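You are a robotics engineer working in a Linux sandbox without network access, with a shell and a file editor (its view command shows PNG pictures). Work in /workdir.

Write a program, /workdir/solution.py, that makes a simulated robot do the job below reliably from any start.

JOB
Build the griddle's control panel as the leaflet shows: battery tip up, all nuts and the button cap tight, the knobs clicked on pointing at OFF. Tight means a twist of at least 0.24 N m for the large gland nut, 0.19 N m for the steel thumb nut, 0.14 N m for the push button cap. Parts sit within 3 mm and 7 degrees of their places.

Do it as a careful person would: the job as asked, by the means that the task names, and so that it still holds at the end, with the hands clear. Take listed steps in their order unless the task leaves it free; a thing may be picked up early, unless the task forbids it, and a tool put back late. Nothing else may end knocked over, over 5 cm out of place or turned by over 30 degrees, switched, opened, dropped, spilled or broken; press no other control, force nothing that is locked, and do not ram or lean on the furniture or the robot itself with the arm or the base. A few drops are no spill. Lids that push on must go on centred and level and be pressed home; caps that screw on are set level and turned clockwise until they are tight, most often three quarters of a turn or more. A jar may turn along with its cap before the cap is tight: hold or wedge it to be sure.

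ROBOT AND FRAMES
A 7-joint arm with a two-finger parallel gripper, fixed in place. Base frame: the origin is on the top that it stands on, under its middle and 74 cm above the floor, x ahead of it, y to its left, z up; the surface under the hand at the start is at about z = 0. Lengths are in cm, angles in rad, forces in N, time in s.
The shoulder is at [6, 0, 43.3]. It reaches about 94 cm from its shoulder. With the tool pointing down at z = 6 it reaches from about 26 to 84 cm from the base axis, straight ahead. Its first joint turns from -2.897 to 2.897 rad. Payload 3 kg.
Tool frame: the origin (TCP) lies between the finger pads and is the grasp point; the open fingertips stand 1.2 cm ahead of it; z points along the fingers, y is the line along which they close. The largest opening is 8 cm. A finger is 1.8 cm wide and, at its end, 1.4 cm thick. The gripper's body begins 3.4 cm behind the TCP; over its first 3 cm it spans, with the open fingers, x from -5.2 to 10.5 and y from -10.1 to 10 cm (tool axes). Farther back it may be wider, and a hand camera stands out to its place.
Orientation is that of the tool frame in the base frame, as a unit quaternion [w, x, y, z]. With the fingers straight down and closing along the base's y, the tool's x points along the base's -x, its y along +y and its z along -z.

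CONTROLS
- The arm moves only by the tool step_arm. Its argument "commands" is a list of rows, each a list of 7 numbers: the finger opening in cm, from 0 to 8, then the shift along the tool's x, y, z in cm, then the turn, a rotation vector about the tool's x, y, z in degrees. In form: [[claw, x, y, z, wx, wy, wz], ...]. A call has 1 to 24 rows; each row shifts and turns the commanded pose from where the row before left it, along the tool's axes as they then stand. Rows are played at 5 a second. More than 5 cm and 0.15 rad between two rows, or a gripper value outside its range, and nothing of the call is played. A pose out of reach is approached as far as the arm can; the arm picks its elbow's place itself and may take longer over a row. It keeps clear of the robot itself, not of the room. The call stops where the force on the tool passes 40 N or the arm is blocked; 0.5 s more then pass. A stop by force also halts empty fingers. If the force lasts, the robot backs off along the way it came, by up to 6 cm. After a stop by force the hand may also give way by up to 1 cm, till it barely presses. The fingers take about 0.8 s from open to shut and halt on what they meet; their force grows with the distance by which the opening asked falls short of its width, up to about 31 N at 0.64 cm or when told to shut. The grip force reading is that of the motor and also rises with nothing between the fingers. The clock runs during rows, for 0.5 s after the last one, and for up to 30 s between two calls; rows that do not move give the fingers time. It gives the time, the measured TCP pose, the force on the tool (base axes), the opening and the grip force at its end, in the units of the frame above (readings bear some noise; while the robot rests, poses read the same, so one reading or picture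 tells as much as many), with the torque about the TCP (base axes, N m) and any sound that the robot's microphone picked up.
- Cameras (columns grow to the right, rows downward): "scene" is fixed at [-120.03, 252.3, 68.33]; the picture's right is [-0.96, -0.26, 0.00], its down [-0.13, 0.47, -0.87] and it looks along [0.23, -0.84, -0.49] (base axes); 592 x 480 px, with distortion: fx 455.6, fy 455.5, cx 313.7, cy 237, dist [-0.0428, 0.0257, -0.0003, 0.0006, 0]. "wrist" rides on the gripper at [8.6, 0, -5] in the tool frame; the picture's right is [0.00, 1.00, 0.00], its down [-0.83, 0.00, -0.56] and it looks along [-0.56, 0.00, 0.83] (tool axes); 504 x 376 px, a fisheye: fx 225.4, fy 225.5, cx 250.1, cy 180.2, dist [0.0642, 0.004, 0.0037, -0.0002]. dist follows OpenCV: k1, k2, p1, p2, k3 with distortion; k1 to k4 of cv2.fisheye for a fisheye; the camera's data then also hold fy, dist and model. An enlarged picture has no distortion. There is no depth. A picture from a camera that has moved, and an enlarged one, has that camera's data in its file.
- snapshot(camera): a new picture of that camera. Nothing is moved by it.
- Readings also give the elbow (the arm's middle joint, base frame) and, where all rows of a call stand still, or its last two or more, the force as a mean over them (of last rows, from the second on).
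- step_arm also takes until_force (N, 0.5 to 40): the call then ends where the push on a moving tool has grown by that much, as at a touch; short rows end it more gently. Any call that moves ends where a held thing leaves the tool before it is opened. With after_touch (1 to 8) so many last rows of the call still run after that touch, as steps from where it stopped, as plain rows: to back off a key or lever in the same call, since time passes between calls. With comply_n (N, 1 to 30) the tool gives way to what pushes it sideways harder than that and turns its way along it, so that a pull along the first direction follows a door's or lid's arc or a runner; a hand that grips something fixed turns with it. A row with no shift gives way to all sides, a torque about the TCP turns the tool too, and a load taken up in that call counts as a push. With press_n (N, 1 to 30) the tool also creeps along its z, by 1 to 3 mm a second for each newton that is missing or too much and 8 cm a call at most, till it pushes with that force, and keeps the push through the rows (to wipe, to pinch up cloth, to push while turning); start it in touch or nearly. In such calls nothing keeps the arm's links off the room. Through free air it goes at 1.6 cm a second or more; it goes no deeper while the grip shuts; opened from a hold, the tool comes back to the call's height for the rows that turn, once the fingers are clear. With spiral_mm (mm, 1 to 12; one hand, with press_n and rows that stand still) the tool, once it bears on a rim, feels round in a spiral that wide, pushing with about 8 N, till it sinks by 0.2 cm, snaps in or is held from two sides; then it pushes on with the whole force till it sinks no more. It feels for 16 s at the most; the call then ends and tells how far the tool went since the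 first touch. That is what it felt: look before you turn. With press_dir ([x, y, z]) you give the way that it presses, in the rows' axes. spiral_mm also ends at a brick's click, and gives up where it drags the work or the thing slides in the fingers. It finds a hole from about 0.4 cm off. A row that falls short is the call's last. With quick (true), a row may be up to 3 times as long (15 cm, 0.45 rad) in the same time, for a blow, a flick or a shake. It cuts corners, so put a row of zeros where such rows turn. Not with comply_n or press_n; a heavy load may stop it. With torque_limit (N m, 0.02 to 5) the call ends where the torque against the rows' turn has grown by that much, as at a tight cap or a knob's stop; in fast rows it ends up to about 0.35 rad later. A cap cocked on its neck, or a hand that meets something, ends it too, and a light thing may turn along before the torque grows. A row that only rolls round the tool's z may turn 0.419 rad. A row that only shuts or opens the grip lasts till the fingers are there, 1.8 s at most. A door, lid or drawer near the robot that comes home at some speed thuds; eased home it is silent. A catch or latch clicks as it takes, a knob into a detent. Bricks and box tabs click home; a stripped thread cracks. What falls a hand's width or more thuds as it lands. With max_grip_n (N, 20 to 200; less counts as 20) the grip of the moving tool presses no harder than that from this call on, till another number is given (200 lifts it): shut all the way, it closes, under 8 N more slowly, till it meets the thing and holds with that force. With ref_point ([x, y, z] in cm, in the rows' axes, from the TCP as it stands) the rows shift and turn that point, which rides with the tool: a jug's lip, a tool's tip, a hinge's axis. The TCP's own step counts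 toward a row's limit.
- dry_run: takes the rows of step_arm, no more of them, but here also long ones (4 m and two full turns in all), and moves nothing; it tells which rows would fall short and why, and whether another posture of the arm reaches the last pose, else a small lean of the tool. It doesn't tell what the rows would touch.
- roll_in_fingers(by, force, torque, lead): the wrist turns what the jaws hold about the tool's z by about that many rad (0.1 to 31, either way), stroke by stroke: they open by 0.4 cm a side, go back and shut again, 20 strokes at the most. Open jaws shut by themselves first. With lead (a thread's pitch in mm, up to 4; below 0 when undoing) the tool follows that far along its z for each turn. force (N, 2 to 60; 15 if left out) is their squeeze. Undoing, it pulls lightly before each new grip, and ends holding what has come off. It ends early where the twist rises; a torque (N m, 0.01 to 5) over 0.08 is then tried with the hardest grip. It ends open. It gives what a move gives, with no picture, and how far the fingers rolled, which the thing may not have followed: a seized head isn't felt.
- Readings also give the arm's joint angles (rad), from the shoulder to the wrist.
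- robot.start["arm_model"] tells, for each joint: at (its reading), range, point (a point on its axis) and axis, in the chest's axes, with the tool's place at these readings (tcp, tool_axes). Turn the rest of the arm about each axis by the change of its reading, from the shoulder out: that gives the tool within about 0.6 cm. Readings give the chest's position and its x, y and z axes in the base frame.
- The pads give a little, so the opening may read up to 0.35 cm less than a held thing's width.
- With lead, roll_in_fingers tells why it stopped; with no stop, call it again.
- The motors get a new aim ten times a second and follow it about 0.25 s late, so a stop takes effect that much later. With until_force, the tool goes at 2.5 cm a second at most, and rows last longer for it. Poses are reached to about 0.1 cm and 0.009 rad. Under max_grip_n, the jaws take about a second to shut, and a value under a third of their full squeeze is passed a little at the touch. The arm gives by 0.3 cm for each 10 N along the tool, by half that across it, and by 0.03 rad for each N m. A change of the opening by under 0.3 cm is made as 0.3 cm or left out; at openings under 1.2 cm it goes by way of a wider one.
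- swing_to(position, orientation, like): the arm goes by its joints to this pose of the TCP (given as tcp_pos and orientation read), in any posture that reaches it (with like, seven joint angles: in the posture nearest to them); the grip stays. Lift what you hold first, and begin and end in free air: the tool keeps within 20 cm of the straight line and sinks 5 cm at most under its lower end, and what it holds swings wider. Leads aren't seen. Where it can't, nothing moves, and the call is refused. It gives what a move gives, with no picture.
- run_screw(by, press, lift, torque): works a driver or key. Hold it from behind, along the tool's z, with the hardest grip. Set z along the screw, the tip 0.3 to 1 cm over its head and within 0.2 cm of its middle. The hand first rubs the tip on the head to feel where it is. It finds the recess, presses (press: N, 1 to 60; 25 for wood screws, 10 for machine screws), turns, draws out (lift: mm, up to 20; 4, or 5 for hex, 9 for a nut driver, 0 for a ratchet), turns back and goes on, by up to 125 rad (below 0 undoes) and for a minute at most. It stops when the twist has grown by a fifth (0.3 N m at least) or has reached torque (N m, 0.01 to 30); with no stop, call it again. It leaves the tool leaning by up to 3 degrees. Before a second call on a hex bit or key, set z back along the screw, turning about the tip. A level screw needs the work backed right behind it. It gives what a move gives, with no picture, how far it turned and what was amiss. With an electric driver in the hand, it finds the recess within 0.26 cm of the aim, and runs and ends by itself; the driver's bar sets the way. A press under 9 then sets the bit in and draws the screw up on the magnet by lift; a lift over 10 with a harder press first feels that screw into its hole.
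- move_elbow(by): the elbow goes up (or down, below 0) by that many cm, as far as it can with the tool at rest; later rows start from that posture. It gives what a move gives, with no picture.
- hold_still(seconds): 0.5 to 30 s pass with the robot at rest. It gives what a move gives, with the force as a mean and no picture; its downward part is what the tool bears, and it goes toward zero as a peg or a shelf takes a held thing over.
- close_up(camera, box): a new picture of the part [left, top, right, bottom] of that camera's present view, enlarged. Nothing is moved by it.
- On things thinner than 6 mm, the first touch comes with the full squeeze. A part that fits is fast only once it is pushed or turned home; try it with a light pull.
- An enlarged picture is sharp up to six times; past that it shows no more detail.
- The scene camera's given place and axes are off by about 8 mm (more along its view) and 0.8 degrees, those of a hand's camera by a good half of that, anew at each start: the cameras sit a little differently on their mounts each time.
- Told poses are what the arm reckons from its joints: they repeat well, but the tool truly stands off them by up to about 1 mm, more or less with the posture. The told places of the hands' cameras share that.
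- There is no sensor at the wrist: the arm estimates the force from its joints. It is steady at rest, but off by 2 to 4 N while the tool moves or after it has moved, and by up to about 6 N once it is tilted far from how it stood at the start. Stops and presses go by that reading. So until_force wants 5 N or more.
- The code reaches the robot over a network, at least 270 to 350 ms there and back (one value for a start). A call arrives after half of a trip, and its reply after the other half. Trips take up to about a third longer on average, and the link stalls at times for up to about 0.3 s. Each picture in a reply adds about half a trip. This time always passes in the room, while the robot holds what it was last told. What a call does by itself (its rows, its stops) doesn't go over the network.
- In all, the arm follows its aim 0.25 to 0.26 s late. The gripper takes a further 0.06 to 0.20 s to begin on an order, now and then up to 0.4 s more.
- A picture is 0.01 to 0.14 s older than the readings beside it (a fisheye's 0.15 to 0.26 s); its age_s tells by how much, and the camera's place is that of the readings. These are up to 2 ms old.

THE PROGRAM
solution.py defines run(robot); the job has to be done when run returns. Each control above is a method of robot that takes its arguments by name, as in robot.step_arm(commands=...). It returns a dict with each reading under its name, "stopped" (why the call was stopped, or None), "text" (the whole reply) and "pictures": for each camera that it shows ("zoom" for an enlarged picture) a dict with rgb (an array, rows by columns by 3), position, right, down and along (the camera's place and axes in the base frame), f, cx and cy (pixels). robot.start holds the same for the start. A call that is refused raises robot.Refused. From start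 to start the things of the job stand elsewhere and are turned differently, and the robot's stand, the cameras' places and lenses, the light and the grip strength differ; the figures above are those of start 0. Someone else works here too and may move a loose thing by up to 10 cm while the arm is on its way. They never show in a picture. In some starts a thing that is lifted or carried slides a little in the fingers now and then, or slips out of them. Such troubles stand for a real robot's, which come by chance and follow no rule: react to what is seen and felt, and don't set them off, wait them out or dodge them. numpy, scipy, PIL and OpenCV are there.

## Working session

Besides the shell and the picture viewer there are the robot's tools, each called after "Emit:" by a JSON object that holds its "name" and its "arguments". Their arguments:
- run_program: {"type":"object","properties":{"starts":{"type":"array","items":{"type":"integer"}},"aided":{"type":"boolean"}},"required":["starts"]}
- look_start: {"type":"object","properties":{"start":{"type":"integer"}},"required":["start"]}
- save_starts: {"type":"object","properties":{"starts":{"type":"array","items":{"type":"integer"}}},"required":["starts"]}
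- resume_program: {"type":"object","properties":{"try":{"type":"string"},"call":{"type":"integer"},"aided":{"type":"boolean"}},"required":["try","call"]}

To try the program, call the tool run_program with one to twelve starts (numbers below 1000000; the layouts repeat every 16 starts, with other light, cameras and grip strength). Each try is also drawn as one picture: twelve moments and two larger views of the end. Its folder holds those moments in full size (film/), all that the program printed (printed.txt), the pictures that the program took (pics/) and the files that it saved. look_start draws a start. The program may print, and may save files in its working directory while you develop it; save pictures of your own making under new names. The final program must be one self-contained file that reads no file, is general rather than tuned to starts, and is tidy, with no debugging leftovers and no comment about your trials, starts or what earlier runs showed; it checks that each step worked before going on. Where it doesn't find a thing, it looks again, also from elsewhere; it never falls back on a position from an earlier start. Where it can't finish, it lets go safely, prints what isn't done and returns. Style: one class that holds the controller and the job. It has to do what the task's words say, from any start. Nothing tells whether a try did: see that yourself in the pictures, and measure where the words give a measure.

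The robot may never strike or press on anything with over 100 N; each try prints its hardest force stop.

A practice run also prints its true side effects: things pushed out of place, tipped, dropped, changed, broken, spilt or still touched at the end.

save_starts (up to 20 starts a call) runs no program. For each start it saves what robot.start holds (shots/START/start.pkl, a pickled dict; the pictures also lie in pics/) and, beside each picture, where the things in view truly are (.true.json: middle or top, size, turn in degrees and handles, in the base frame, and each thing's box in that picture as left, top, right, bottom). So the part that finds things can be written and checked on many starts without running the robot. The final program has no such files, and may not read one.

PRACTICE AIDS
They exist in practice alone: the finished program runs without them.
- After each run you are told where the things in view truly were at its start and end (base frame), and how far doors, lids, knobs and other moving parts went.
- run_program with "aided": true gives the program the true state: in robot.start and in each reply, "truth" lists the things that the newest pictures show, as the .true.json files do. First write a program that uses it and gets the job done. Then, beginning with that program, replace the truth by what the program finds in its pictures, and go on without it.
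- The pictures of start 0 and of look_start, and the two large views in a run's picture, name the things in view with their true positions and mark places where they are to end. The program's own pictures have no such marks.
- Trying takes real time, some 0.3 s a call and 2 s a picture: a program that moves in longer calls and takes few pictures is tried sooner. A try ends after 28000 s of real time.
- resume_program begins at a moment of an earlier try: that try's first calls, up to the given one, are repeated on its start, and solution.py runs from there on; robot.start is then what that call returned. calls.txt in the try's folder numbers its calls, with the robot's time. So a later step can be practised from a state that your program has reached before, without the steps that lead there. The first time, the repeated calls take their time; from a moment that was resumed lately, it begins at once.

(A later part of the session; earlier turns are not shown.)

```bash
cd /workdir; cat src/d_vision.py src/e_world.py
```

```text
    # ------------------------------------------------------------------ pictures

    def view_from(self, picture):
        axes = np.array([picture["right"], picture["down"], picture["along"]], float).T
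        rgb = np.asarray(picture["rgb"], np.float32)
        return View(rgb, np.log(rgb + 12.0), np.array(picture["position"], float),
                    Rotation.from_matrix(axes).as_matrix(),
                    np.array([picture["f"], picture.get("fy") or picture["f"]]),
                    np.array([picture["cx"], picture["cy"]]),
                    picture["dist"] if picture.get("model") == "fisheye" else None,
                    self.pos, self.rot, self.width, {})

    def camera(self, view):
        """The pose of the camera in a view, with what calibration found out about its mount."""
        return view.pos + view.axes @ self.mount_error[:3], view.axes @ turned_by(self.mount_error[3:])

    def project(self, view, points):
        eye, axes = self.camera(view)
        ray = (points - eye) @ axes
        if view.dist is None:
            return view.centre + view.focal * ray[..., :2] / np.maximum(ray[..., 2:], 0.01)
        radius = np.hypot(ray[..., :1], ray[..., 1:2]) + 1e-9
        angle = np.minimum(np.arctan2(radius, ray[..., 2:]), 1.4)
        bent = angle * np.polyval([*view.dist[::-1], 1.0], angle ** 2)
        return view.centre + view.focal * ray[..., :2] * bent / radius

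    def in_sight(self, view, points):
        """Which points are in the picture and not behind the hand."""
        pixels = self.project(view, points)
        seen = np.all((pixels > 2) & (pixels < np.array(view.rgb.shape[1::-1]) - 3), axis=-1)
        if view.dist is not None:
            seen &= np.linalg.norm(pixels - view.centre, axis=-1) < 1.1 * view.focal[0]
        eye = (self.camera(view)[0] - view.tool_pos) @ view.tool_rot
        ray = (points - view.tool_pos) @ view.tool_rot - eye + 1e-9
        for low, high in self.hand_boxes(view.width)[:5]:
            a, b = (low - eye) / ray, (high - eye) / ray
            enter, leave = np.minimum(a, b).max(-1), np.maximum(a, b).min(-1)
            seen &= (enter > leave) | (leave < 0) | (enter > 0.97)
        return seen

    @staticmethod
    def sample(image, pixels):
        flat = pixels.reshape(-1, 2).astype(np.float32)
        rows = np.pad(flat, ((0, 1000 - len(flat) % 1000), (0, 0))).reshape(-1, 1000, 2)
        values = cv2.remap(image, rows, None, cv2.INTER_LINEAR, borderMode=cv2.BORDER_REPLICATE)
        depth = image.shape[2]
        return values.reshape(-1, depth)[:len(flat)].reshape(*pixels.shape[:-1], depth)

    @staticmethod
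    def slopes(image, blur):
        smooth = cv2.GaussianBlur(image, (0, 0), blur)
        return [cv2.Sobel(smooth, -1, *order, scale=blur / 8) for order in ((1, 0), (0, 1))]

    def edge_field(self, image, blur):
        """For each pixel, the doubled direction of the edge there, as long as it is distinct."""
        gx, gy = self.slopes(image, blur)
        xx, yy, xy = (gx * gx).sum(-1), (gy * gy).sum(-1), (gx * gy).sum(-1)
        return np.dstack([xx - yy, 2 * xy]) / (xx + yy + FAINT_EDGE ** 2)[..., None]

    # ------------------------------------------------------------------ outlines

    @staticmethod
    @lru_cache(None)
    def material(profile):
        """A map of a profile's inside, 100 pixels to the cm."""
        inside = np.zeros((1400, 300), np.uint8)
        cv2.fillPoly(inside, [np.round((np.array(profile) + (0, 1)) * 100).astype(np.int32)], 1)
        return cv2.erode(inside, np.ones((3, 3))) > 0

    def outline(self, shape, eye, spacing):
        """Points and tangents on the edges of a shape that show from an eye in its frame."""
        points, tangents = [], []
        for x, y, profile in shape.turned:
            away, facing = np.hypot(eye[0] - x, eye[1] - y), heading(eye - (x, y, 0))
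            for (r, z), (next_r, next_z) in zip(profile, profile[1:] + profile[:1]):
                if r > 0:
                    turn = np.linspace(0, 2 * np.pi, int(2 * np.pi * r / spacing) + 3, endpoint=False)
                    points.append(rot_z(turn) @ (r, 0, z) + (x, y, 0))
                    tangents.append(rot_z(turn)[:, :, 1])
                if next_z - z > 0.25 and 0 < r < away:
                    side = np.linspace((r, 0, z), (next_r, 0, next_z), int((next_z - z) / spacing) + 3)
                    for turn in facing + np.array([1, -1]) * np.arccos(r / away):
                        points.append(side[1:-1] @ rot_z(turn).T + (x, y, 0))
                        tangents.append(np.tile(UP, (len(side) - 2, 1)))
        for start, end in shape.edges:
            along = np.subtract(end, start)
            points.append(np.linspace(start, end, int(np.linalg.norm(along) / spacing) + 3)[1:-1])
            tangents.append(np.tile(unit(along), (len(points[-1]), 1)))
        points, tangents = np.vstack(points), np.vstack(tangents)
        rays = points[:, None] + unit(eye - points)[:, None] * (0.04 * 1.14 ** np.arange(42))[:, None]
        shown = points[:, 2] > shape.floor
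        for x, y, profile in shape.turned + shape.cover:
            radius = np.minimum(np.hypot(rays[..., 0] - x, rays[..., 1] - y) * 100 + 0.5, 299)
            height = np.clip(rays[..., 2] * 100 + 100.5, 0, 1399)
            shown &= ~self.material(profile)[height.astype(int), radius.astype(int)].any(1)
        return points[shown], tangents[shown]

    def trace(self, view, shape, pos, rot, gap):
        """The outline of a thing in a view, a point every gap pixels: points and their normals."""
        eye = self.camera(view)[0]
        spacing = gap * np.linalg.norm(eye - pos) / view.focal[0]
        points, tangents = self.outline(shape, (eye - pos) @ rot, spacing)
        points, tangents = pos + points @ rot.T, tangents @ rot.T
        along = unit(self.project(view, points + 0.01 * tangents) - self.project(view, points))
        return points, along[:, ::-1] * (1, -1)

    def scores(self, views, shape, pos, rot, offsets, blur, gap=5.0, masked=True):
        """How well the pictures' edges follow a thing's outline, for each offset of the thing."""
        total, share = np.zeros(len(offsets)), 0.0
        for view in views:
            if blur not in view.fields:
                view.fields[blur] = self.edge_field(view.log, blur)
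            points, normals = self.trace(view, shape, pos, rot, gap)
            seen = self.in_sight(view, points) | (not masked)
            if not seen.any():
                continue
            x, y = normals[seen].T
            field = self.sample(view.fields[blur], self.project(view, points[seen] + offsets[:, None]))
            total += (field[..., 0] @ (x * x - y * y) + field[..., 1] @ (2 * x * y)) / len(seen)
            share += seen.mean()
        return total / max(share, 0.6)

    def score(self, views, shape, pos, rot):
        return self.scores(views, shape, pos, rot, np.zeros((1, 3)), 1.0, 2.5)[0]

    def nearest_edges(self, view, pixels, normals, reach):
        """How far along its normal each pixel lies from an edge, and how distinct that edge is."""
        if "slopes" not in view.fields:
            view.fields["slopes"] = self.slopes(view.log, 1.0)
        steps = np.arange(-reach - 0.25, reach + 0.3, 0.25)
        places = pixels[:, None] + steps[:, None] * normals[:, None]
        gx, gy = (self.sample(slope, places) for slope in view.fields["slopes"])
        x, y = normals[:, None, :1], normals[:, None, 1:]
        across, along = np.linalg.norm(gx * x + gy * y, axis=-1), np.linalg.norm(gy * x - gx * y, axis=-1)
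        peak = across[:, 1:-1]
        is_edge = (peak >= across[:, :-2]) & (peak > across[:, 2:]) & (peak > 2 * along[:, 1:-1])
        distinct = is_edge * peak / (peak + FAINT_EDGE)
        best = (distinct * np.exp(-0.5 * (steps[1:-1] / reach) ** 2)).argmax(1)
        return steps[1:-1][best], distinct[np.arange(len(best)), best]

    def fit(self, views, shape, pos, rot, slack):
        """Draws a thing's pose onto the edges; slack tells its freedom along and about its axes."""
        change = np.zeros(6)
        for reach in (3.0, 3.0, 2.5, 2.0, 2.0):
            here, axes = pos + rot @ change[:3], rot @ turned_by(change[3:])
            normal, pull, count = np.zeros((6, 6)), np.zeros(6), 0
            for view in views:
                points, normals = self.trace(view, shape, here, axes, 3.0)
                seen = self.in_sight(view, points)
                points, normals = points[seen], normals[seen]
                if not seen.any():
                    continue
                pixels = self.project(view, points)
                miss, distinct = self.nearest_edges(view, pixels, normals, reach)
                moves = [*rot.T, *(np.cross(axis, points - here) for axis in rot.T)]
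                slope = np.array([((self.project(view, points + 1e-3 * move) - pixels) * normals).sum(1)
                                  for move in moves]) / 1e-3
                weight = distinct ** 2 / (1 + (2.5 * miss / reach) ** 2)
                normal, pull = normal + slope * weight @ slope.T, pull + slope @ (weight * miss)
                count += len(points)
            prior = (1 + count / 60) / (np.array(slack) + 1e-6) ** 2
            change += np.linalg.solve(normal + np.diag(prior), pull - prior * change)
        pos, rot = pos + rot @ change[:3], rot @ turned_by(change[3:])
        return Sighting(pos, rot, self.score(views, shape, pos, rot))

    def locate(self, view, shape, pos, rot, reach, slack):
        """Finds a thing within a reach of where it is expected, along its own axes."""
        pixel = np.linalg.norm(self.camera(view)[0] - pos) / view.focal[0]
        blur = float(np.clip(round(max(reach) / pixel / 25), 2, 4))
        for blur, reach in ((blur, reach), (1.0, np.minimum(reach, 2 * blur * pixel))):
            offsets = grid(reach, 1.3 * blur * pixel) @ rot.T
            pos = pos + offsets[self.scores([view], shape, pos, rot, offsets, blur).argmax()]
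        return self.fit([view], shape, pos, rot, slack)

    def hunt(self, views, shape, middle, reach, yaws, cell=0.5):
        """The best pose for a large thing on the table, by its level edges."""
        points, tangents = self.outline(shape, np.array([0.0, 0.0, 500.0]), 1.0)
        level = np.abs(tangents[:, 2]) < 0.1
        points, tangents = points[level], tangents[level]
        margin, half = int(np.hypot(*points[:, :2].T).max() / cell) + 2, int(reach / cell)
        size = 2 * (margin + half) + 1
        plane = (grid((margin + half + 0.5, margin + half + 0.5, 0), 1) * cell + middle * FLAT)
        plane = plane.reshape(size, size, 3)
        fields = {}
        for z in np.unique(points[:, 2].round()):
            height = points[points[:, 2].round() == z, 2].mean()
            total, seen = np.zeros((size, size, 2), np.float32), np.zeros((size, size, 1), np.float32)
            for view in views:
                shown = self.in_sight(view, plane + height * UP)[..., None]
                smooth = cv2.GaussianBlur(view.log, (0, 0), 0.8)
                top_view = self.sample(smooth, self.project(view, plane + height * UP))
                total, seen = total + shown * self.edge_field(top_view, 1.0), seen + shown
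            fields[z] = np.moveaxis(total / np.maximum(seen, 1), 2, 0).copy()
        best, best_yaw = np.full((2 * half + 1,) * 2, -np.inf, np.float32), np.zeros((2 * half + 1,) * 2)
        for yaw in yaws:
            total = np.zeros_like(best)
            for point, tangent in zip(points @ rot_z(yaw).T, tangents @ rot_z(yaw).T):
                column, row = np.round(point[:2] / cell).astype(int) + margin
                field = fields[point[2].round()][:, row:row + len(best), column:column + len(best)]
                doubled = 2 * heading(tangent)
                total -= float(np.cos(doubled)) * field[0] + float(np.sin(doubled)) * field[1]
            best_yaw[total > best] = yaw
            best = np.maximum(best, total)
        found = []
        for _ in range(5):
            row, column = np.unravel_index(best.argmax(), best.shape)
            found.append(self.fit(views, shape, plane[row + margin, column + margin],
                                  rot_z(best_yaw[row, column]), (3, 3, 0, 0, 0, 0.2)))
            cv2.circle(best, (int(column), int(row)), 6, -np.inf, -1)
        return max(found, key=lambda sighting: sighting.score)

    def on_floor(self, place):
        """The point on the table, or on a tray's floor, under a place."""
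        inside = any(np.all(np.abs((place - tray.pos) @ tray.rot)[:2] < (10.75, 13.25))
                     for tray in self.trays)
        return place * FLAT + (0.4 if inside else 0.0) * UP

    # ------------------------------------------------------------------ what stands where

    def leaflet_solids(self, margin):
        if self.leaflet is None:
            return []
        pos, rot, _ = self.leaflet
        board = Solid(pos + rot @ (0.0, 7.65, 13.25), np.add((21.0, 0.3, 15.3), margin), 0.0,
                      rot @ turned_by((-np.pi / 6, 0.0, 0.0)))
        return [board, block(self.leaflet, (-21 - margin, 8, 0), (21 + margin, 19.5 + margin, 14)),
                block(self.leaflet, (-21 - margin, 15, 0), (21 + margin, 19.5 + margin, 26.5))]

    def on_panel(self, x, z=0.0):
        return self.panel.pos + self.panel.rot @ (x, 0.0, z)

    def panel_top(self):
        return max([8.0] + [step.seat + step.part.height for step in self.done])

    def panel_solids(self, but_at=None):
        """The manifold with what is fitted to it, but for the round things at one place."""
        if self.panel is None:
            return []
        solids = [block(self.panel, (-15.8, -5.5, 0), (16.4, 5.9, 3.5))]
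        rounds = [(IGNITER, 0.0, 1.2, 7.6)] + [(x, 0.0, 1.35, 4.6) for x in VALVES]
        rounds += [(x, 0.0, *size) for x in POSTS for size in ((0.8, 6.4), (0.3, 8.0))]
        for step in self.done:
            if step.part is FASCIA_PART:
                solids.append(block(self.panel, (-15.2, -2.85, step.seat), (15.2, 2.85, step.seat + 1.4)))
            else:
                rounds.append((step.x, step.seat, step.part.radius, step.part.height))
        return solids + [cylinder(self.on_panel(x, z), radius, height)
                         for x, z, radius, height in rounds if x != but_at]

    def part_solid(self, thing):
        if thing.part is FASCIA_PART:
            return block(thing, (-15.15, -2.8, 0), (15.15, 2.8, 1.4))
        return cylinder(thing.pos, thing.part.radius, thing.part.height, thing.rot)

    def obstacles(self, but=None, but_at=None):
        solids = [TABLE, *STAND, *self.leaflet_solids(0.5), *self.panel_solids(but_at)]
        for tray in self.trays:
            solids.append(block(tray, (-10.9, -13.4, 0), (10.9, 13.4, 0.4)))
            for s in (1, -1):
                solids.append(block(tray, (10.75 * s - 0.15, -13.4, 0), (10.75 * s + 0.15, 13.4, 1.4)))
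                solids.append(block(tray, (-10.9, 13.25 * s - 0.15, 0), (10.9, 13.25 * s + 0.15, 1.4)))
        solids += [cylinder(tray.pos + tray.rot @ (x, 8.5, 0.0), 1.2, 1.6)
                   for tray in self.trays[:1] for x in (-6.0, 0.0, 6.0)]
        return solids + [self.part_solid(thing) for thing in self.loose if thing is not but]

    def load_points(self):
        """Points round the held part, in tool axes."""
        if self.held is None:
            return np.zeros((0, 3))
        solid = self.part_solid(self.held)
        half = np.add(solid.half, (solid.radius, solid.radius, 0.0))
        return solid.centre + box_points(-half, half, 1.5) @ solid.axes.T

    def hand_room(self, pos, rot, width, solids):
        """The clearance of the hand at poses; its body, which is known less well, counts as larger."""
        fingers = np.vstack([box_points(*box, 0.45) for box in self.hand_boxes(width)[:4]])
        body = self.hand_points(width, 1.0)
        return np.minimum(self.clearance(pos, rot, fingers, solids),
                          self.clearance(pos, rot, body[body[:, 2] < -3.3], solids) - 0.1)

    def is_hidden(self, eye, point, solids):
        """Whether something stands between an eye and a point."""
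        line = np.linspace(eye, point + 1.5 * unit(eye - point), 40)
        return any(distance_to(solid, line).min() < 0.4 for solid in solids)

    def fitted(self, part):
        return [step for step in self.done if step.part is part]

    def station(self, x):
        """The shape of what stands on the manifold at x, in a frame of its own."""
        turned = placed(TUBE if x == IGNITER else VALVE if x in VALVES else POST, 0.0)
        for step in self.done:
            if step.x == x and step.part is not FASCIA_PART:
                turned += placed(step.part.shape, 0.0, 0.0, step.seat)
        return Shape(turned, (), FASCIA_TOP - 0.02 if self.fitted(FASCIA_PART) else -np.inf)

    def assembly(self):
        """The shape of the manifold with all that is fitted to it."""
        turned = sum((placed(self.station(x), x) for x in (IGNITER, *VALVES, *POSTS)), ())
        if self.fitted(FASCIA_PART):
            return Shape(turned, lifted(FASCIA.edges, FASCIA_TOP - 1.4), FASCIA_TOP - 0.02)
        return Shape(turned, MANIFOLD.edges)
```

```bash
cd /workdir; cat src/f_look.py src/g_hand.py
```

```text
    # ------------------------------------------------------------------ looking

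    def snapshot(self):
        return self.view_from(self.robot.snapshot(camera="wrist")["pictures"]["wrist"])

    def view_at(self, pos, rot):
        """How the camera stands with the tool at a pose."""
        carry = rot @ self.lens.tool_rot.T
        return self.lens._replace(pos=pos + carry @ (self.lens.pos - self.lens.tool_pos),
                                  axes=carry @ self.lens.axes, tool_pos=pos, tool_rot=rot)

    def zoom(self, point, half):
        """An enlarged picture of what lies within half of a point."""
        view = self.view_at(self.pos, self.rot)
        sides = point + half * np.vstack([-view.axes.T[:2], view.axes.T[:2]])
        left, top, right, bottom = self.project(view, sides)
        size = np.array(view.rgb.shape[1::-1])
        low = np.clip((left[0], top[1]), 0, size - 40)
        high = np.clip((right[0] + 1, bottom[1] + 1), low + 40, size)
        reply = self.robot.close_up(camera="wrist", box=[int(v) for v in (*low, *high)])
        return self.view_from(reply["pictures"]["zoom"])

    def go_look(self, point, distance, aside=(0.0, 0.0, 0.0)):
        """Brings the camera over a point, or to one side of that; tells whether it got there."""
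        options, screens = [], [*STAND, *self.leaflet_solids(0.0)]
        for yaw in heading(point - SHOULDER) + np.arange(12) * np.pi / 6:
            for lean in (-0.4, -0.2, 0.0, 0.2):
                rot = tool_down(yaw, lean)
                ray = rot @ (-np.sin(0.4), 0.0, np.cos(0.4))
                eye = point - distance * ray + aside
                pos = eye - self.view_at(np.zeros(3), rot).pos
                if self.air_room(pos, rot) > 1.0:
                    options.append((2 * abs(lean + 0.4) + 3 * self.is_hidden(eye, point, screens),
                                    [(pos, rot)]))
        return self.go_to_best(options) is not None

    def look_round(self, turn=0.0):
        """Pictures of the whole table from high up."""
        self.move(self.pos * FLAT + 45.0 * UP)
        views, bearings = [], np.array([0.95, 0.15, -0.65, -1.45]) + turn
        for bearing in bearings[::1 if self.pos[1] > 0 else -1]:
            pos = SHOULDER * FLAT + rot_z(bearing) @ (40.0, 0.0, 46.0)
            if self.go_to_best([(0.0, [(pos, tool_down(bearing, -0.35))])]):
                views.append(self.snapshot())
        return views

    def hunt_beside(self, views, shape, x, y):
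        """Finds a thing that lies roughly in line with the manifold, on one side of it."""
        yaws = heading(self.panel.rot[:, 0]) + np.radians(np.arange(-48, 49, 4))
        return self.hunt(views, shape, self.panel.pos + self.panel.rot @ (x, y, 0.0), 22, yaws)

    def survey(self):
        """Finds the manifold, the leaflet, the trays and the fascia."""
        views = []
        for turn in (0.0, 0.4, -0.3):
            views += self.look_round(turn)
            self.panel = self.hunt(views, MANIFOLD, np.array([40.0, 0.0, 0.0]), 60, np.radians(np.arange(0, 360, 4)))
            self.leaflet = self.hunt_beside(views, LEAFLET, 0.0, 22.0)
            self.trays = [self.hunt_beside(views, TRAY, x, 5.0) for x in (-30.0, 30.0)]
            fascia = self.hunt_beside(views, FASCIA, 0.0, 15.0)
            self.loose = [Loose(FASCIA_PART, fascia.pos, fascia.rot)]
            if self.panel.score > 0.35 and min(s.score for s in (self.leaflet, fascia, *self.trays)) > 0.45:
                return
        raise Failure("the manifold, the leaflet and the trays were not all found")

    def check_panel(self):
        """Looks at the manifold from above and follows it if it has been moved."""
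        middle = self.on_panel(0.0, 4.0)
        if not self.go_look(middle, 30.0):
            return False
        view = self.zoom(middle, 19.0)
        seen = self.locate(view, self.assembly(), *self.panel[:2], (2.5, 2.5, 0), (2, 2, 0, 0, 0, 0.1))
        if seen.score < 0.4:
            yaws = heading(self.panel.rot[:, 0]) + np.radians(np.arange(-60, 61, 3))
            seen = self.hunt([view, self.snapshot()], self.assembly(), self.panel.pos, 15, yaws)
        if seen.score > 0.33:
            self.panel = seen
        return seen.score > 0.33

    def calibrate(self):
        """Finds how the camera sits on its mount, from several looks at the first valve."""
        valve, rays = self.on_panel(VALVES[0]), []
        bearing = heading(valve - SHOULDER)
        for turn, height, ahead, aside in ((0.0, 13, 0, 0), (0.9, 20, 0, 0), (1.8, 13, 3, -5),
                                           (2.7, 13, 0, 0), (3.6, 20, -6, 0), (4.5, 13, -4, 4),
                                           (5.4, 13, 0, 0)):
            rot = tool_down(bearing + turn)
            pos = valve + height * UP + rot @ (ahead, aside, 0)
            if self.air_room(pos, rot) > 0.5 and self.go_to_best([(0.0, [(pos, rot)])]):
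                view = self.zoom(valve + 4 * UP, 4.0)
                eye, axes = self.camera(view)
                seen = max((self.locate(view, VALVE, valve + depth * unit(valve - eye), LEVEL,
                                        (1.3, 1.3, 0), (0.5, 0.5, 0.5, 0, 0, 0))
                            for depth in (-1.0, -0.5, 0.0, 0.5, 1.0)), key=lambda s: s.score)
                if seen.score > 0.3:
                    rays.append((view, (seen.pos + 4.6 * UP - eye) @ axes))

        def misses(guess):
            self.mount_error, found = guess[:6], [guess[:3] / 0.4, guess[3:6] / 0.008]
            for view, ray in rays:
                eye, axes = self.camera(view)
                due = (np.r_[guess[6:], 4.6] - eye) @ axes
                found += [np.cross(unit(ray), due) / 0.03, [(np.linalg.norm(due) - np.linalg.norm(ray)) / 0.15]]
            return np.concatenate(found)

        result = least_squares(misses, np.r_[self.mount_error, valve[:2]], loss="soft_l1")
        self.mount_error = result.x[:6]
        return len(rays) >= 3 and np.median(np.abs(result.fun[6:])) < 1.0

    def has_tints(self, view, part, places):
        """At which places the picture has a part's colours."""
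        if "tints" not in view.fields:
            red, green, blue = np.moveaxis(cv2.GaussianBlur(view.log, (0, 0), 0.7) - self.cardboard, 2, 0)
            view.fields["tints"] = np.dstack([green - np.median(green), red - green, blue - green])
        near_side = rot_z(heading(self.camera(view)[0] - places.mean(0)) + np.linspace(-1, 1, 5))
        fits = np.ones(len(places), bool)
        for tint in part.tints:
            pixels = self.project(view, places[:, None] + near_side @ (tint.radius, 0.0, tint.height))
            value = np.median(self.sample(view.fields["tints"], pixels)[..., tint.channel], axis=1)
            fits &= (tint.low < value) & (value < tint.high)
        return fits

    def spot(self, view, part, middle, reach):
        """The places round a point where a picture shows an upright part."""
        eye = self.camera(view)[0]
        offsets = grid((3.0, 3.0, 0), 1.7 * np.linalg.norm(eye - middle) / view.focal[0])
        marks, places = [np.zeros(1)], [np.zeros((1, 3))]
        for cell in middle * FLAT + 0.3 * UP + grid((reach + 2.9, reach + 2.9, 0), 6.0):
            likely = offsets[self.in_sight(view, cell + offsets) & self.has_tints(view, part, cell + offsets)]
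            if len(likely):
                marks.append(self.scores([view], part.shape, cell, LEVEL, likely, 1.0, masked=False))
                places.append(cell + likely)
        marks, places, found = np.concatenate(marks), np.vstack(places), []
        screens = [*STAND, *self.leaflet_solids(0.0), *self.panel_solids()]
        for _ in range(8):
            if marks.max() < 0.6 * part.least_score:
                break
            place = places[marks.argmax()]
            marks[np.linalg.norm(places - place, axis=1) < 1.3] = 0.0
            seen = self.locate(view, part.shape, self.on_floor(place), LEVEL, (0.4, 0.4, 0), STANDING)
            if (seen.score > part.least_score and self.has_tints(view, part, seen.pos[None])[0]
                    and not self.is_hidden(eye, seen.pos + part.height * UP, screens)):
                found.append(seen)
        return sorted(found, key=lambda sighting: -sighting.score)

    def missing(self, part):
        """How many of a part are neither fitted, held nor known to lie somewhere."""
        known = [thing for thing in (*self.done, *self.loose, self.held) if thing and thing.part is part]
        return sum(step.part is part for step in STEPS) - len(known)

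    def take_stock(self, view, middle, parts):
        """Brings the places of the loose parts up to date with a picture."""
        for thing in list(self.loose):
            if thing.part is not FASCIA_PART and self.in_sight(view, thing.pos + grid((2, 2, 0), 2.0)).all():
                self.forget(thing)
                seen = self.locate(view, thing.part.shape, thing.pos, thing.rot, (0.4, 0.4, 0), STANDING)
                if seen.score > thing.part.least_score:
                    self.loose.append(thing._replace(pos=seen.pos))
        for part in parts:
            for seen in self.spot(view, part, middle, 20.0) if self.missing(part) > 0 else ():
                if self.missing(part) > 0 and all(
                        distance_to(self.part_solid(thing), seen.pos + 0.5 * UP) > part.radius - 0.5
                        for thing in self.loose):
                    self.loose.append(Loose(part, seen.pos, seen.rot))

    def pointer_of(self, view, pos, axes):
        """A knob's axes, turned so that its orange pointer lies along their -x."""
        turns = np.radians(np.arange(0, 360, 3))
        mark = grid((0.55, 0.15, 0), 0.1) + (-0.9, 0.0, 2.85)
        pixels = self.project(view, pos + np.einsum("nij,mj->nmi", axes @ rot_z(turns), mark))
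        orange = (self.sample(view.log, pixels) @ (1, 0, -1)).mean(1)
        axes = axes @ rot_z(turns[orange.argmax()])
        return self.fit([view], POINTER, pos, axes, (0.03, 0.03, 0.03, 0, 0, 0.1)).rot

    def forget(self, thing):
        self.loose = [other for other in self.loose if other is not thing]

    def check_leaflet(self):
        """Follows the leaflet if the camera shows that it has been moved."""
        corners = self.leaflet.pos + grid((18.0, 0, 0), 6.0) @ self.leaflet.rot.T
        if self.in_sight(self.view_at(self.pos, self.rot), corners).mean() < 0.4:
            return
        view = self.snapshot()
        seen = self.fit([view], LEAFLET, *self.leaflet[:2], (1, 1, 0, 0, 0, 0.05))
        if seen.score < 0.3:
            seen = self.hunt_beside(self.look_round(), LEAFLET, 0.0, 22.0)
        if seen.score > 0.3:
            self.leaflet = seen

    def check_tray(self, index, aside=(0.0, 0.0, 0.0)):
        """Looks at a tray from above and notes what lies in and round it."""
        tray = self.trays[index]
        if not self.go_look(tray.pos, 36.0, aside):
            return
        view = self.zoom(tray.pos, 19.0)
        seen = self.locate(view, TRAY, tray.pos, tray.rot, (2.0, 2.0, 0), (2, 2, 0, 0, 0, 0.1))
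        if seen.score < 0.6:
            yaws = heading(tray.rot[:, 0]) + np.radians(np.arange(-45, 46, 3))
            seen = self.hunt([view, self.snapshot()], TRAY, tray.pos, 15, yaws)
        if seen.score > 0.5:
            self.trays[index] = tray = seen
            floor = tray.pos + 0.4 * UP + grid((9, 11, 0), 1.0) @ tray.rot.T
            self.cardboard = np.median(self.sample(view.log, self.project(view, floor)), axis=0)
        self.take_stock(view, tray.pos, TRAY_PARTS[index])
        self.check_leaflet()

    def check_fascia(self):
        """Looks at the loose fascia from above and notes where it lies and which way round."""
        for thing in [thing for thing in self.loose if thing.part is FASCIA_PART]:
            if not self.go_look(thing.pos, 32.0):
                return
            view = self.zoom(thing.pos, 20.0)
            yaws = heading(thing.rot[:, 0]) + np.radians(np.arange(0, 360, 3))
            seen = self.hunt([view], FASCIA, thing.pos, 12, yaws)
            ways = [seen.rot, seen.rot @ rot_z(np.pi)]
            word = np.array([IGNITER, -2.15, 1.4]) + grid((1.7, 0.35, 0), 0.1)
            redness = [np.mean(self.sample(view.log, self.project(view, seen.pos + word @ way.T)) @ (1, 0, -1))
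                       for way in ways]
            seen = self.fit([view], FASCIA, seen.pos, ways[np.argmax(redness)], (1, 1, 0, 0, 0, 0.05))
            if seen.score > FASCIA_PART.least_score:
                self.forget(thing)
                self.loose.append(Loose(FASCIA_PART, seen.pos, seen.rot))
            self.check_leaflet()

    def find(self, part):
        """Looks for a loose part, from other sides if need be; gives the one nearest the arm."""
        for aside in ((0.0, 0.0, 0.0), (9.0, 4.0, 0.0), (-4.0, -9.0, 0.0), (-7.0, 7.0, 0.0)):
            if part is FASCIA_PART:
                self.check_fascia()
            else:
                self.check_tray(int(part in TRAY_PARTS[1]), aside)
            known = [thing for thing in self.loose if thing.part is part]
            if known:
                return min(known, key=lambda thing: np.linalg.norm(thing.pos - self.panel.pos))
        raise Failure(f"no {part.name} was found")

    # ------------------------------------------------------------------ taking a part

    def lower(self, pos, rot=None, step=0.3, force=7.0):
        """Moves slowly to a pose; tells whether it got there without a touch."""
        return self.move(pos, rot, step, until_force=force)

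    def rise(self):
        """Goes straight up till the hand and its load are over all that stands on the table."""
        for _ in range(4):
            points = np.vstack([self.hand_points(self.width, 2.0), self.load_points()])
            lowest = (self.pos + points @ self.rot.T)[:, 2].min()
            over_panel = self.clearance(self.pos * FLAT + 5.0 * UP, self.rot, points,
                                        self.panel_solids()) < 1.0
            need = (self.panel_top() + 1.5 if over_panel else CLUTTER_TOP + 0.8) - lowest
            if need < 0.3 or self.move(self.pos + need * UP, step=2.5):
                return

    def grasps(self, thing, width):
        """Ways to take a part, as (cost, poses), in groups from the plainest to the most awkward."""
        part, solids = thing.part, self.obstacles(but=thing)
        yaws = heading(thing.rot[:, 0]) + np.arange(0, 2 * np.pi, np.pi / (1 if part is FASCIA_PART else 12))
        screens = [solid for solid in solids if solid.centre[2] + solid.half[2] > 3.0]
        for leans, shifts in (((0.0,), (0.0,)), ((0.0,), (-0.25, 0.25)), ((-0.17, 0.17), (0.0,)),
                              ((-0.35, 0.35), (0.0,)), ((-0.55, -0.75), (0.0,))):
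            ways = []
            for rank, grip in enumerate(part.grips):
                for lean in leans:
                    for shift in shifts:
                        for yaw in yaws:
                            rot = tool_down(yaw, lean)
                            pos = thing.pos + rot_z(yaw) @ (shift, 0, 0) - 0.6 * rot[:, 2] * FLAT
                            pos = pos + (grip - 1.2 + 1.2 * np.cos(lean) + 0.9 * abs(np.sin(lean))) * UP
                            over = pos + 1.7 * UP
                            back = over - rot[:, 2] * max(CLUTTER_TOP + 2.4 - over[2], 2.0) / np.cos(lean)
                            while self.air_room(back, rot) < 0.5 and back[2] < 25:
                                back = back - rot[:, 2]
                            ways.append((0.7 * rank, [(back, rot), (over, rot), (pos, rot)]))
            rots = np.array([poses[0][1] for _, poses in ways])
            back, over, pos = (np.array([poses[k][0] for _, poses in ways]) for k in range(3))
            room = self.hand_room(pos, rots, width, solids)
            for path in np.linspace(over, back, 5):
                free = room > 0.05
                if free.any():
                    room[free] = np.minimum(room[free], self.hand_room(path[free], rots[free], width, solids))
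            yield [(cost + 4.0 * max(0.6 - gap, 0.0)
                    + 3.0 * self.is_hidden(self.view_at(*poses[0]).pos, thing.pos + part.height * UP, screens), poses)
                   for (cost, poses), gap in zip(ways, room) if gap > 0.05]

    def look_closely(self, thing):
        """Finds a loose part exactly; gives None if it is not there any more."""
        part = thing.part
        if part is FASCIA_PART:
            view = self.zoom(thing.pos + 1.4 * UP, 10.0)
            seen = self.locate(view, FASCIA, thing.pos, thing.rot, (0.8, 0.8, 0), (1, 1, 0, 0, 0, 0.03))
        else:
            view = self.zoom(thing.pos + part.height / 2 * UP, max(3.5, 0.6 * part.height))
            seen = self.locate(view, part.shape, thing.pos, thing.rot, (0.8, 0.8, 0), STANDING)
        self.forget(thing)
        if seen.score < 0.6 * part.least_score:
            return None
        self.loose.append(Loose(part, seen.pos, self.pointer_of(view, *seen[:2]) if part is KNOB_PART else seen.rot))
        return self.loose[-1]

    def take(self, thing):
        """Picks a part up; tells whether the hand holds it."""
        part = thing.part
        width = min(2 * part.radius + 1.0, 8.0)
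        poses = next(filter(None, map(self.go_to_best, self.grasps(thing, width))), None)
        if poses is None:
            raise Failure(f"the hand cannot get at the {part.name}")
        seen = self.look_closely(thing)
        if seen is None or np.linalg.norm(seen.pos - thing.pos) > 0.4:
            return False
        back, over, pos = (pos + seen.pos - thing.pos for pos, _ in poses)
        rot = (seen.rot @ thing.rot.T if part is FASCIA_PART else LEVEL) @ poses[0][1]
        self.claw = width
        reached = self.lower(over, rot, 0.5) and self.lower(pos, rot)
        if reached:
            self.set_claw(0.0)
        self.forget(seen)
        if reached and self.grips(part):
            self.held = Loose(part, (seen.pos - self.pos) @ self.rot, self.rot.T @ seen.rot)
        else:
            self.set_claw(width)
        self.play(self.rows([(over, rot), (back + (self.held is not None) * (part.grips[-1] - 1.5) * UP, rot)], 2.0))
        self.rise()
        return self.still_holds()

    def grips(self, part):
        return -0.6 < self.width - 2 * part.radius < 0.3

    def still_holds(self):
        if self.held is not None and not self.grips(self.held.part):
            self.held = None
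        return self.held is not None

    # ------------------------------------------------------------------ bringing it to its place

    def tool_for(self, foot, axes):
        """The tool pose that puts the held part at a pose."""
        rot = axes @ self.held.rot.T
        return foot - rot @ self.held.pos, rot

    def go_over(self, step):
        """Brings the held part over its place; gives the axes that it is to have there."""
        part = step.part
        solids = self.obstacles(but_at=step.x)
        place, options = self.on_panel(step.x), []
        high = max(step.mouth + 2.5 + part.radius, self.panel_top() + 1.2) * UP
        turns = (0.0,) if part in (FASCIA_PART, KNOB_PART) else np.arange(0, 2 * np.pi, np.pi / 12)
        for turn in turns:
            axes = self.panel.rot @ rot_z(turn)
            poses = [self.tool_for(place + z, axes) for z in (high, (step.seat + 0.3) * UP)]
            if part is BATTERY_PART:
                poses[1] = self.tool_for(place + (step.mouth - 3.0) * UP, axes)
            room = self.hand_room(*poses[1], 2 * part.radius + 1.0, solids)
            hidden = self.is_hidden(self.view_at(*poses[0]).pos, place + step.mouth * UP, solids)
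            cost = 4.0 * max(0.6 - room, 0.0) + 3.0 * hidden
            if room > 0.1 and part is FASCIA_PART:
                for side in (8.0, -8.0):
                    aside = self.tool_for(place + high + side * axes[:, 1], axes)
                    if self.air_room(*aside) > 0.5:
                        options.append((cost, [aside] + poses))
            elif room > 0.1:
                options.append((cost, poses))
                if step.torque:
                    turned = [self.tool_for(place + step.seat * UP, axes @ rot_z(-a)) for a in (0.6, 1.2, 1.8)]
                    if min(self.hand_room(*pose, 2 * part.radius + 1.0, solids) for pose in turned) > 0.3:
                        options.append((cost - 2.0, poses + turned))
        poses = self.go_to_best(options)
        return None if poses is None else poses[0][1] @ self.held.rot

    def look_at_held(self):
        """Finds exactly how the part sits in the fingers."""
        part = self.held.part
        foot, axes = self.pos + self.rot @ self.held.pos, self.rot @ self.held.rot
        if part is FASCIA_PART:
            ahead = np.sign(axes[:, 0] @ self.rot[:, 0]) * axes[:, 0]
            views = [self.zoom(foot + x * ahead + 1.4 * UP, 3.5) for x in (7.0, -12.0)]
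            seen = self.locate(views[0], FASCIA, foot, axes, (0.4, 0.2, 0.3), (0.3, 0.1, 0.3, 0.01, 0.01, 0.01))
            seen = self.fit(views, FASCIA, *seen[:2], (0.2, 0.1, 0.2, 0.01, 0.03, 0.02))
        else:
            view = self.zoom(foot + axes[:, 2] * part.height / 2, max(2.0 + 0.3 * part.radius, 0.55 * part.height))
            seen = self.locate(view, part.shape, foot, axes, (0.2, 0.2, 0.6), (0.1, 0.1, 0.3, 0.02, 0.02, 0))
            if part is KNOB_PART:
                seen = seen._replace(rot=self.pointer_of(view, *seen[:2]))
        if seen.score > 0.25:
            self.held = Loose(part, (seen.pos - self.pos) @ self.rot, self.rot.T @ seen.rot)
        return seen.score > 0.25

    def look_at_place(self, step):
        """Finds exactly where the held part has to go, and moves the panel's frame onto it."""
        if step.part is FASCIA_PART:
            near, far = (VALVES[1], POSTS[0]) if self.rot[:, 0] @ self.panel.rot[:, 0] > 0 else (IGNITER, POSTS[1])
        else:
            near = far = step.x
        found = {}
        for x in {near, far}:
            view = self.zoom(self.on_panel(x, min(step.mouth, 8.0) - 1.0), 3.2)
            found[x] = self.locate(view, self.station(x), self.on_panel(x), LEVEL, (0.8, 0.8, 0), STANDING)
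            if found[x].score < 0.25:
                return False
        rot = self.panel.rot if near == far else rot_z(heading((found[far].pos - found[near].pos) / (far - near)))
        self.panel = self.panel._replace(pos=found[near].pos - near * rot[:, 0], rot=rot)
        return True

    # ------------------------------------------------------------------ fitting it

    def foot(self):
        return self.pos + self.rot @ self.held.pos

    def insert(self, step, axes):
        """Lowers the held part onto or into its place; tells whether it is well past the mouth."""
        place = self.on_panel(step.x)
        deepest = step.mouth - 3.0 if step.part is BATTERY_PART else step.seat - 0.3
        self.move(*self.tool_for(place + self.foot()[2] * UP, axes)) if step.part is FASCIA_PART else None
        self.settle(*self.tool_for(place + (step.mouth + 0.5) * UP, axes))
        self.lower(self.pos + (deepest - self.foot()[2]) * UP, step=0.25)
        return self.foot()[2] < step.mouth - 0.5

    def let_go(self):
        self.set_claw(2 * self.held.part.radius + 1.0)
        self.held = None
        self.rise()

    def roll_range(self, step, pos, rot):
        """How far the upright hand can roll back and on from a pose round a fitted part."""
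        solids, ends = self.obstacles(but_at=step.x), []
        for way, limit in zip((-1, 1), self.limits[6] - self.joints[6]):
            turns = way * np.arange(0.0, max(way * limit - 0.15, 0.01), 0.12)
            room = self.hand_room(np.tile(pos, (len(turns), 1)), rot @ rot_z(turns), 2 * step.part.radius + 1.0, solids)
            ends.append(turns[max(np.argmin(np.r_[room > 0.25, False]) - 1, 0)])
        return ends

    def roll(self, angle, lead=0.0, pace=0.3, **options):
        """Rolls the tool about its own axis; gives how far it got."""
        count, before = int(np.ceil(abs(angle) / pace)), self.rot
        row = [self.claw, 0, 0, lead * angle / (2 * np.pi * count), 0, 0, np.degrees(angle / count)]
        self.play([[float(v) for v in row]] * count, **options)
        return angle + wrap(heading((before.T @ self.rot)[:, 0]) - angle) if not self.reply["stopped"] else (
            heading((before.T @ self.rot)[:, 0]) + 0.3) % (2 * np.pi) - 0.3

    def screw(self, step):
        """Turns a part that sits on its thread till it is tight."""
        part, place = step.part, self.on_panel(step.x)
        foot, axes = self.foot(), self.rot @ self.held.rot
        start, turned = foot[2], 0.0
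        solids = self.obstacles(but_at=step.x)
        poses = []
        for angle in np.arange(0.14, min(3.2, self.limits[6, 1] - self.joints[6] - 0.15), 0.14):
            pose = self.tool_for(foot - (0.08 + PITCH * angle / (2 * np.pi)) * UP, rot_z(-angle) @ axes)
            if self.hand_room(*pose, 2 * part.radius + 1.0, solids) < 0.25:
                break
            poses.append(pose)
            turned = angle
        self.play(self.rows(poses, turn=0.145), torque_limit=0.3)
        for _ in range(30):
            self.set_claw(2 * part.radius + 1.0)
            height = max(start - PITCH * turned / (2 * np.pi), step.seat - 0.3) + part.grips[0]
            rot = tool_down(heading(-self.rot[:, 0]))
            back, on = self.roll_range(step, place + height * UP, rot)
            self.roll(back, pace=0.41) if back else None
            self.move(place + height * UP, tool_down(heading(-self.rot[:, 0])))
            self.set_claw(0.0)
            got = self.roll(on - back, PITCH, torque_limit=0.25)
            turned += got
            self.log("   STROKE %.2f of %.2f, total %.2f" % (got, on - back, turned))
            if self.reply["stopped"] or turned > 32:
                return True
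        return False

    def confirm(self, step):
        """Whether the camera shows a part sitting in its place."""
        place = self.on_panel(step.x, step.seat)
        if step.part is FASCIA_PART:
            view = self.zoom(place + 1.4 * UP, 10.0)
            return self.locate(view, FASCIA, place, self.panel.rot, (0.2, 0.2, 0.6), (0.2, 0.2, 0.3, 0, 0.02, 0.01)).score > 0.3
        view = self.zoom(place + (step.part.height - 1.0) * UP, 3.5)
        station = self.station(step.x)
        shape = Shape(placed(step.part.shape, 0.0, 0.0, step.seat), (), station.floor, station.turned)
        return self.locate(view, shape, self.on_panel(step.x), LEVEL, (0.0, 0.0, 1.2), (0.04, 0.04, 0.3, 0, 0, 0)).score > 0.3
```

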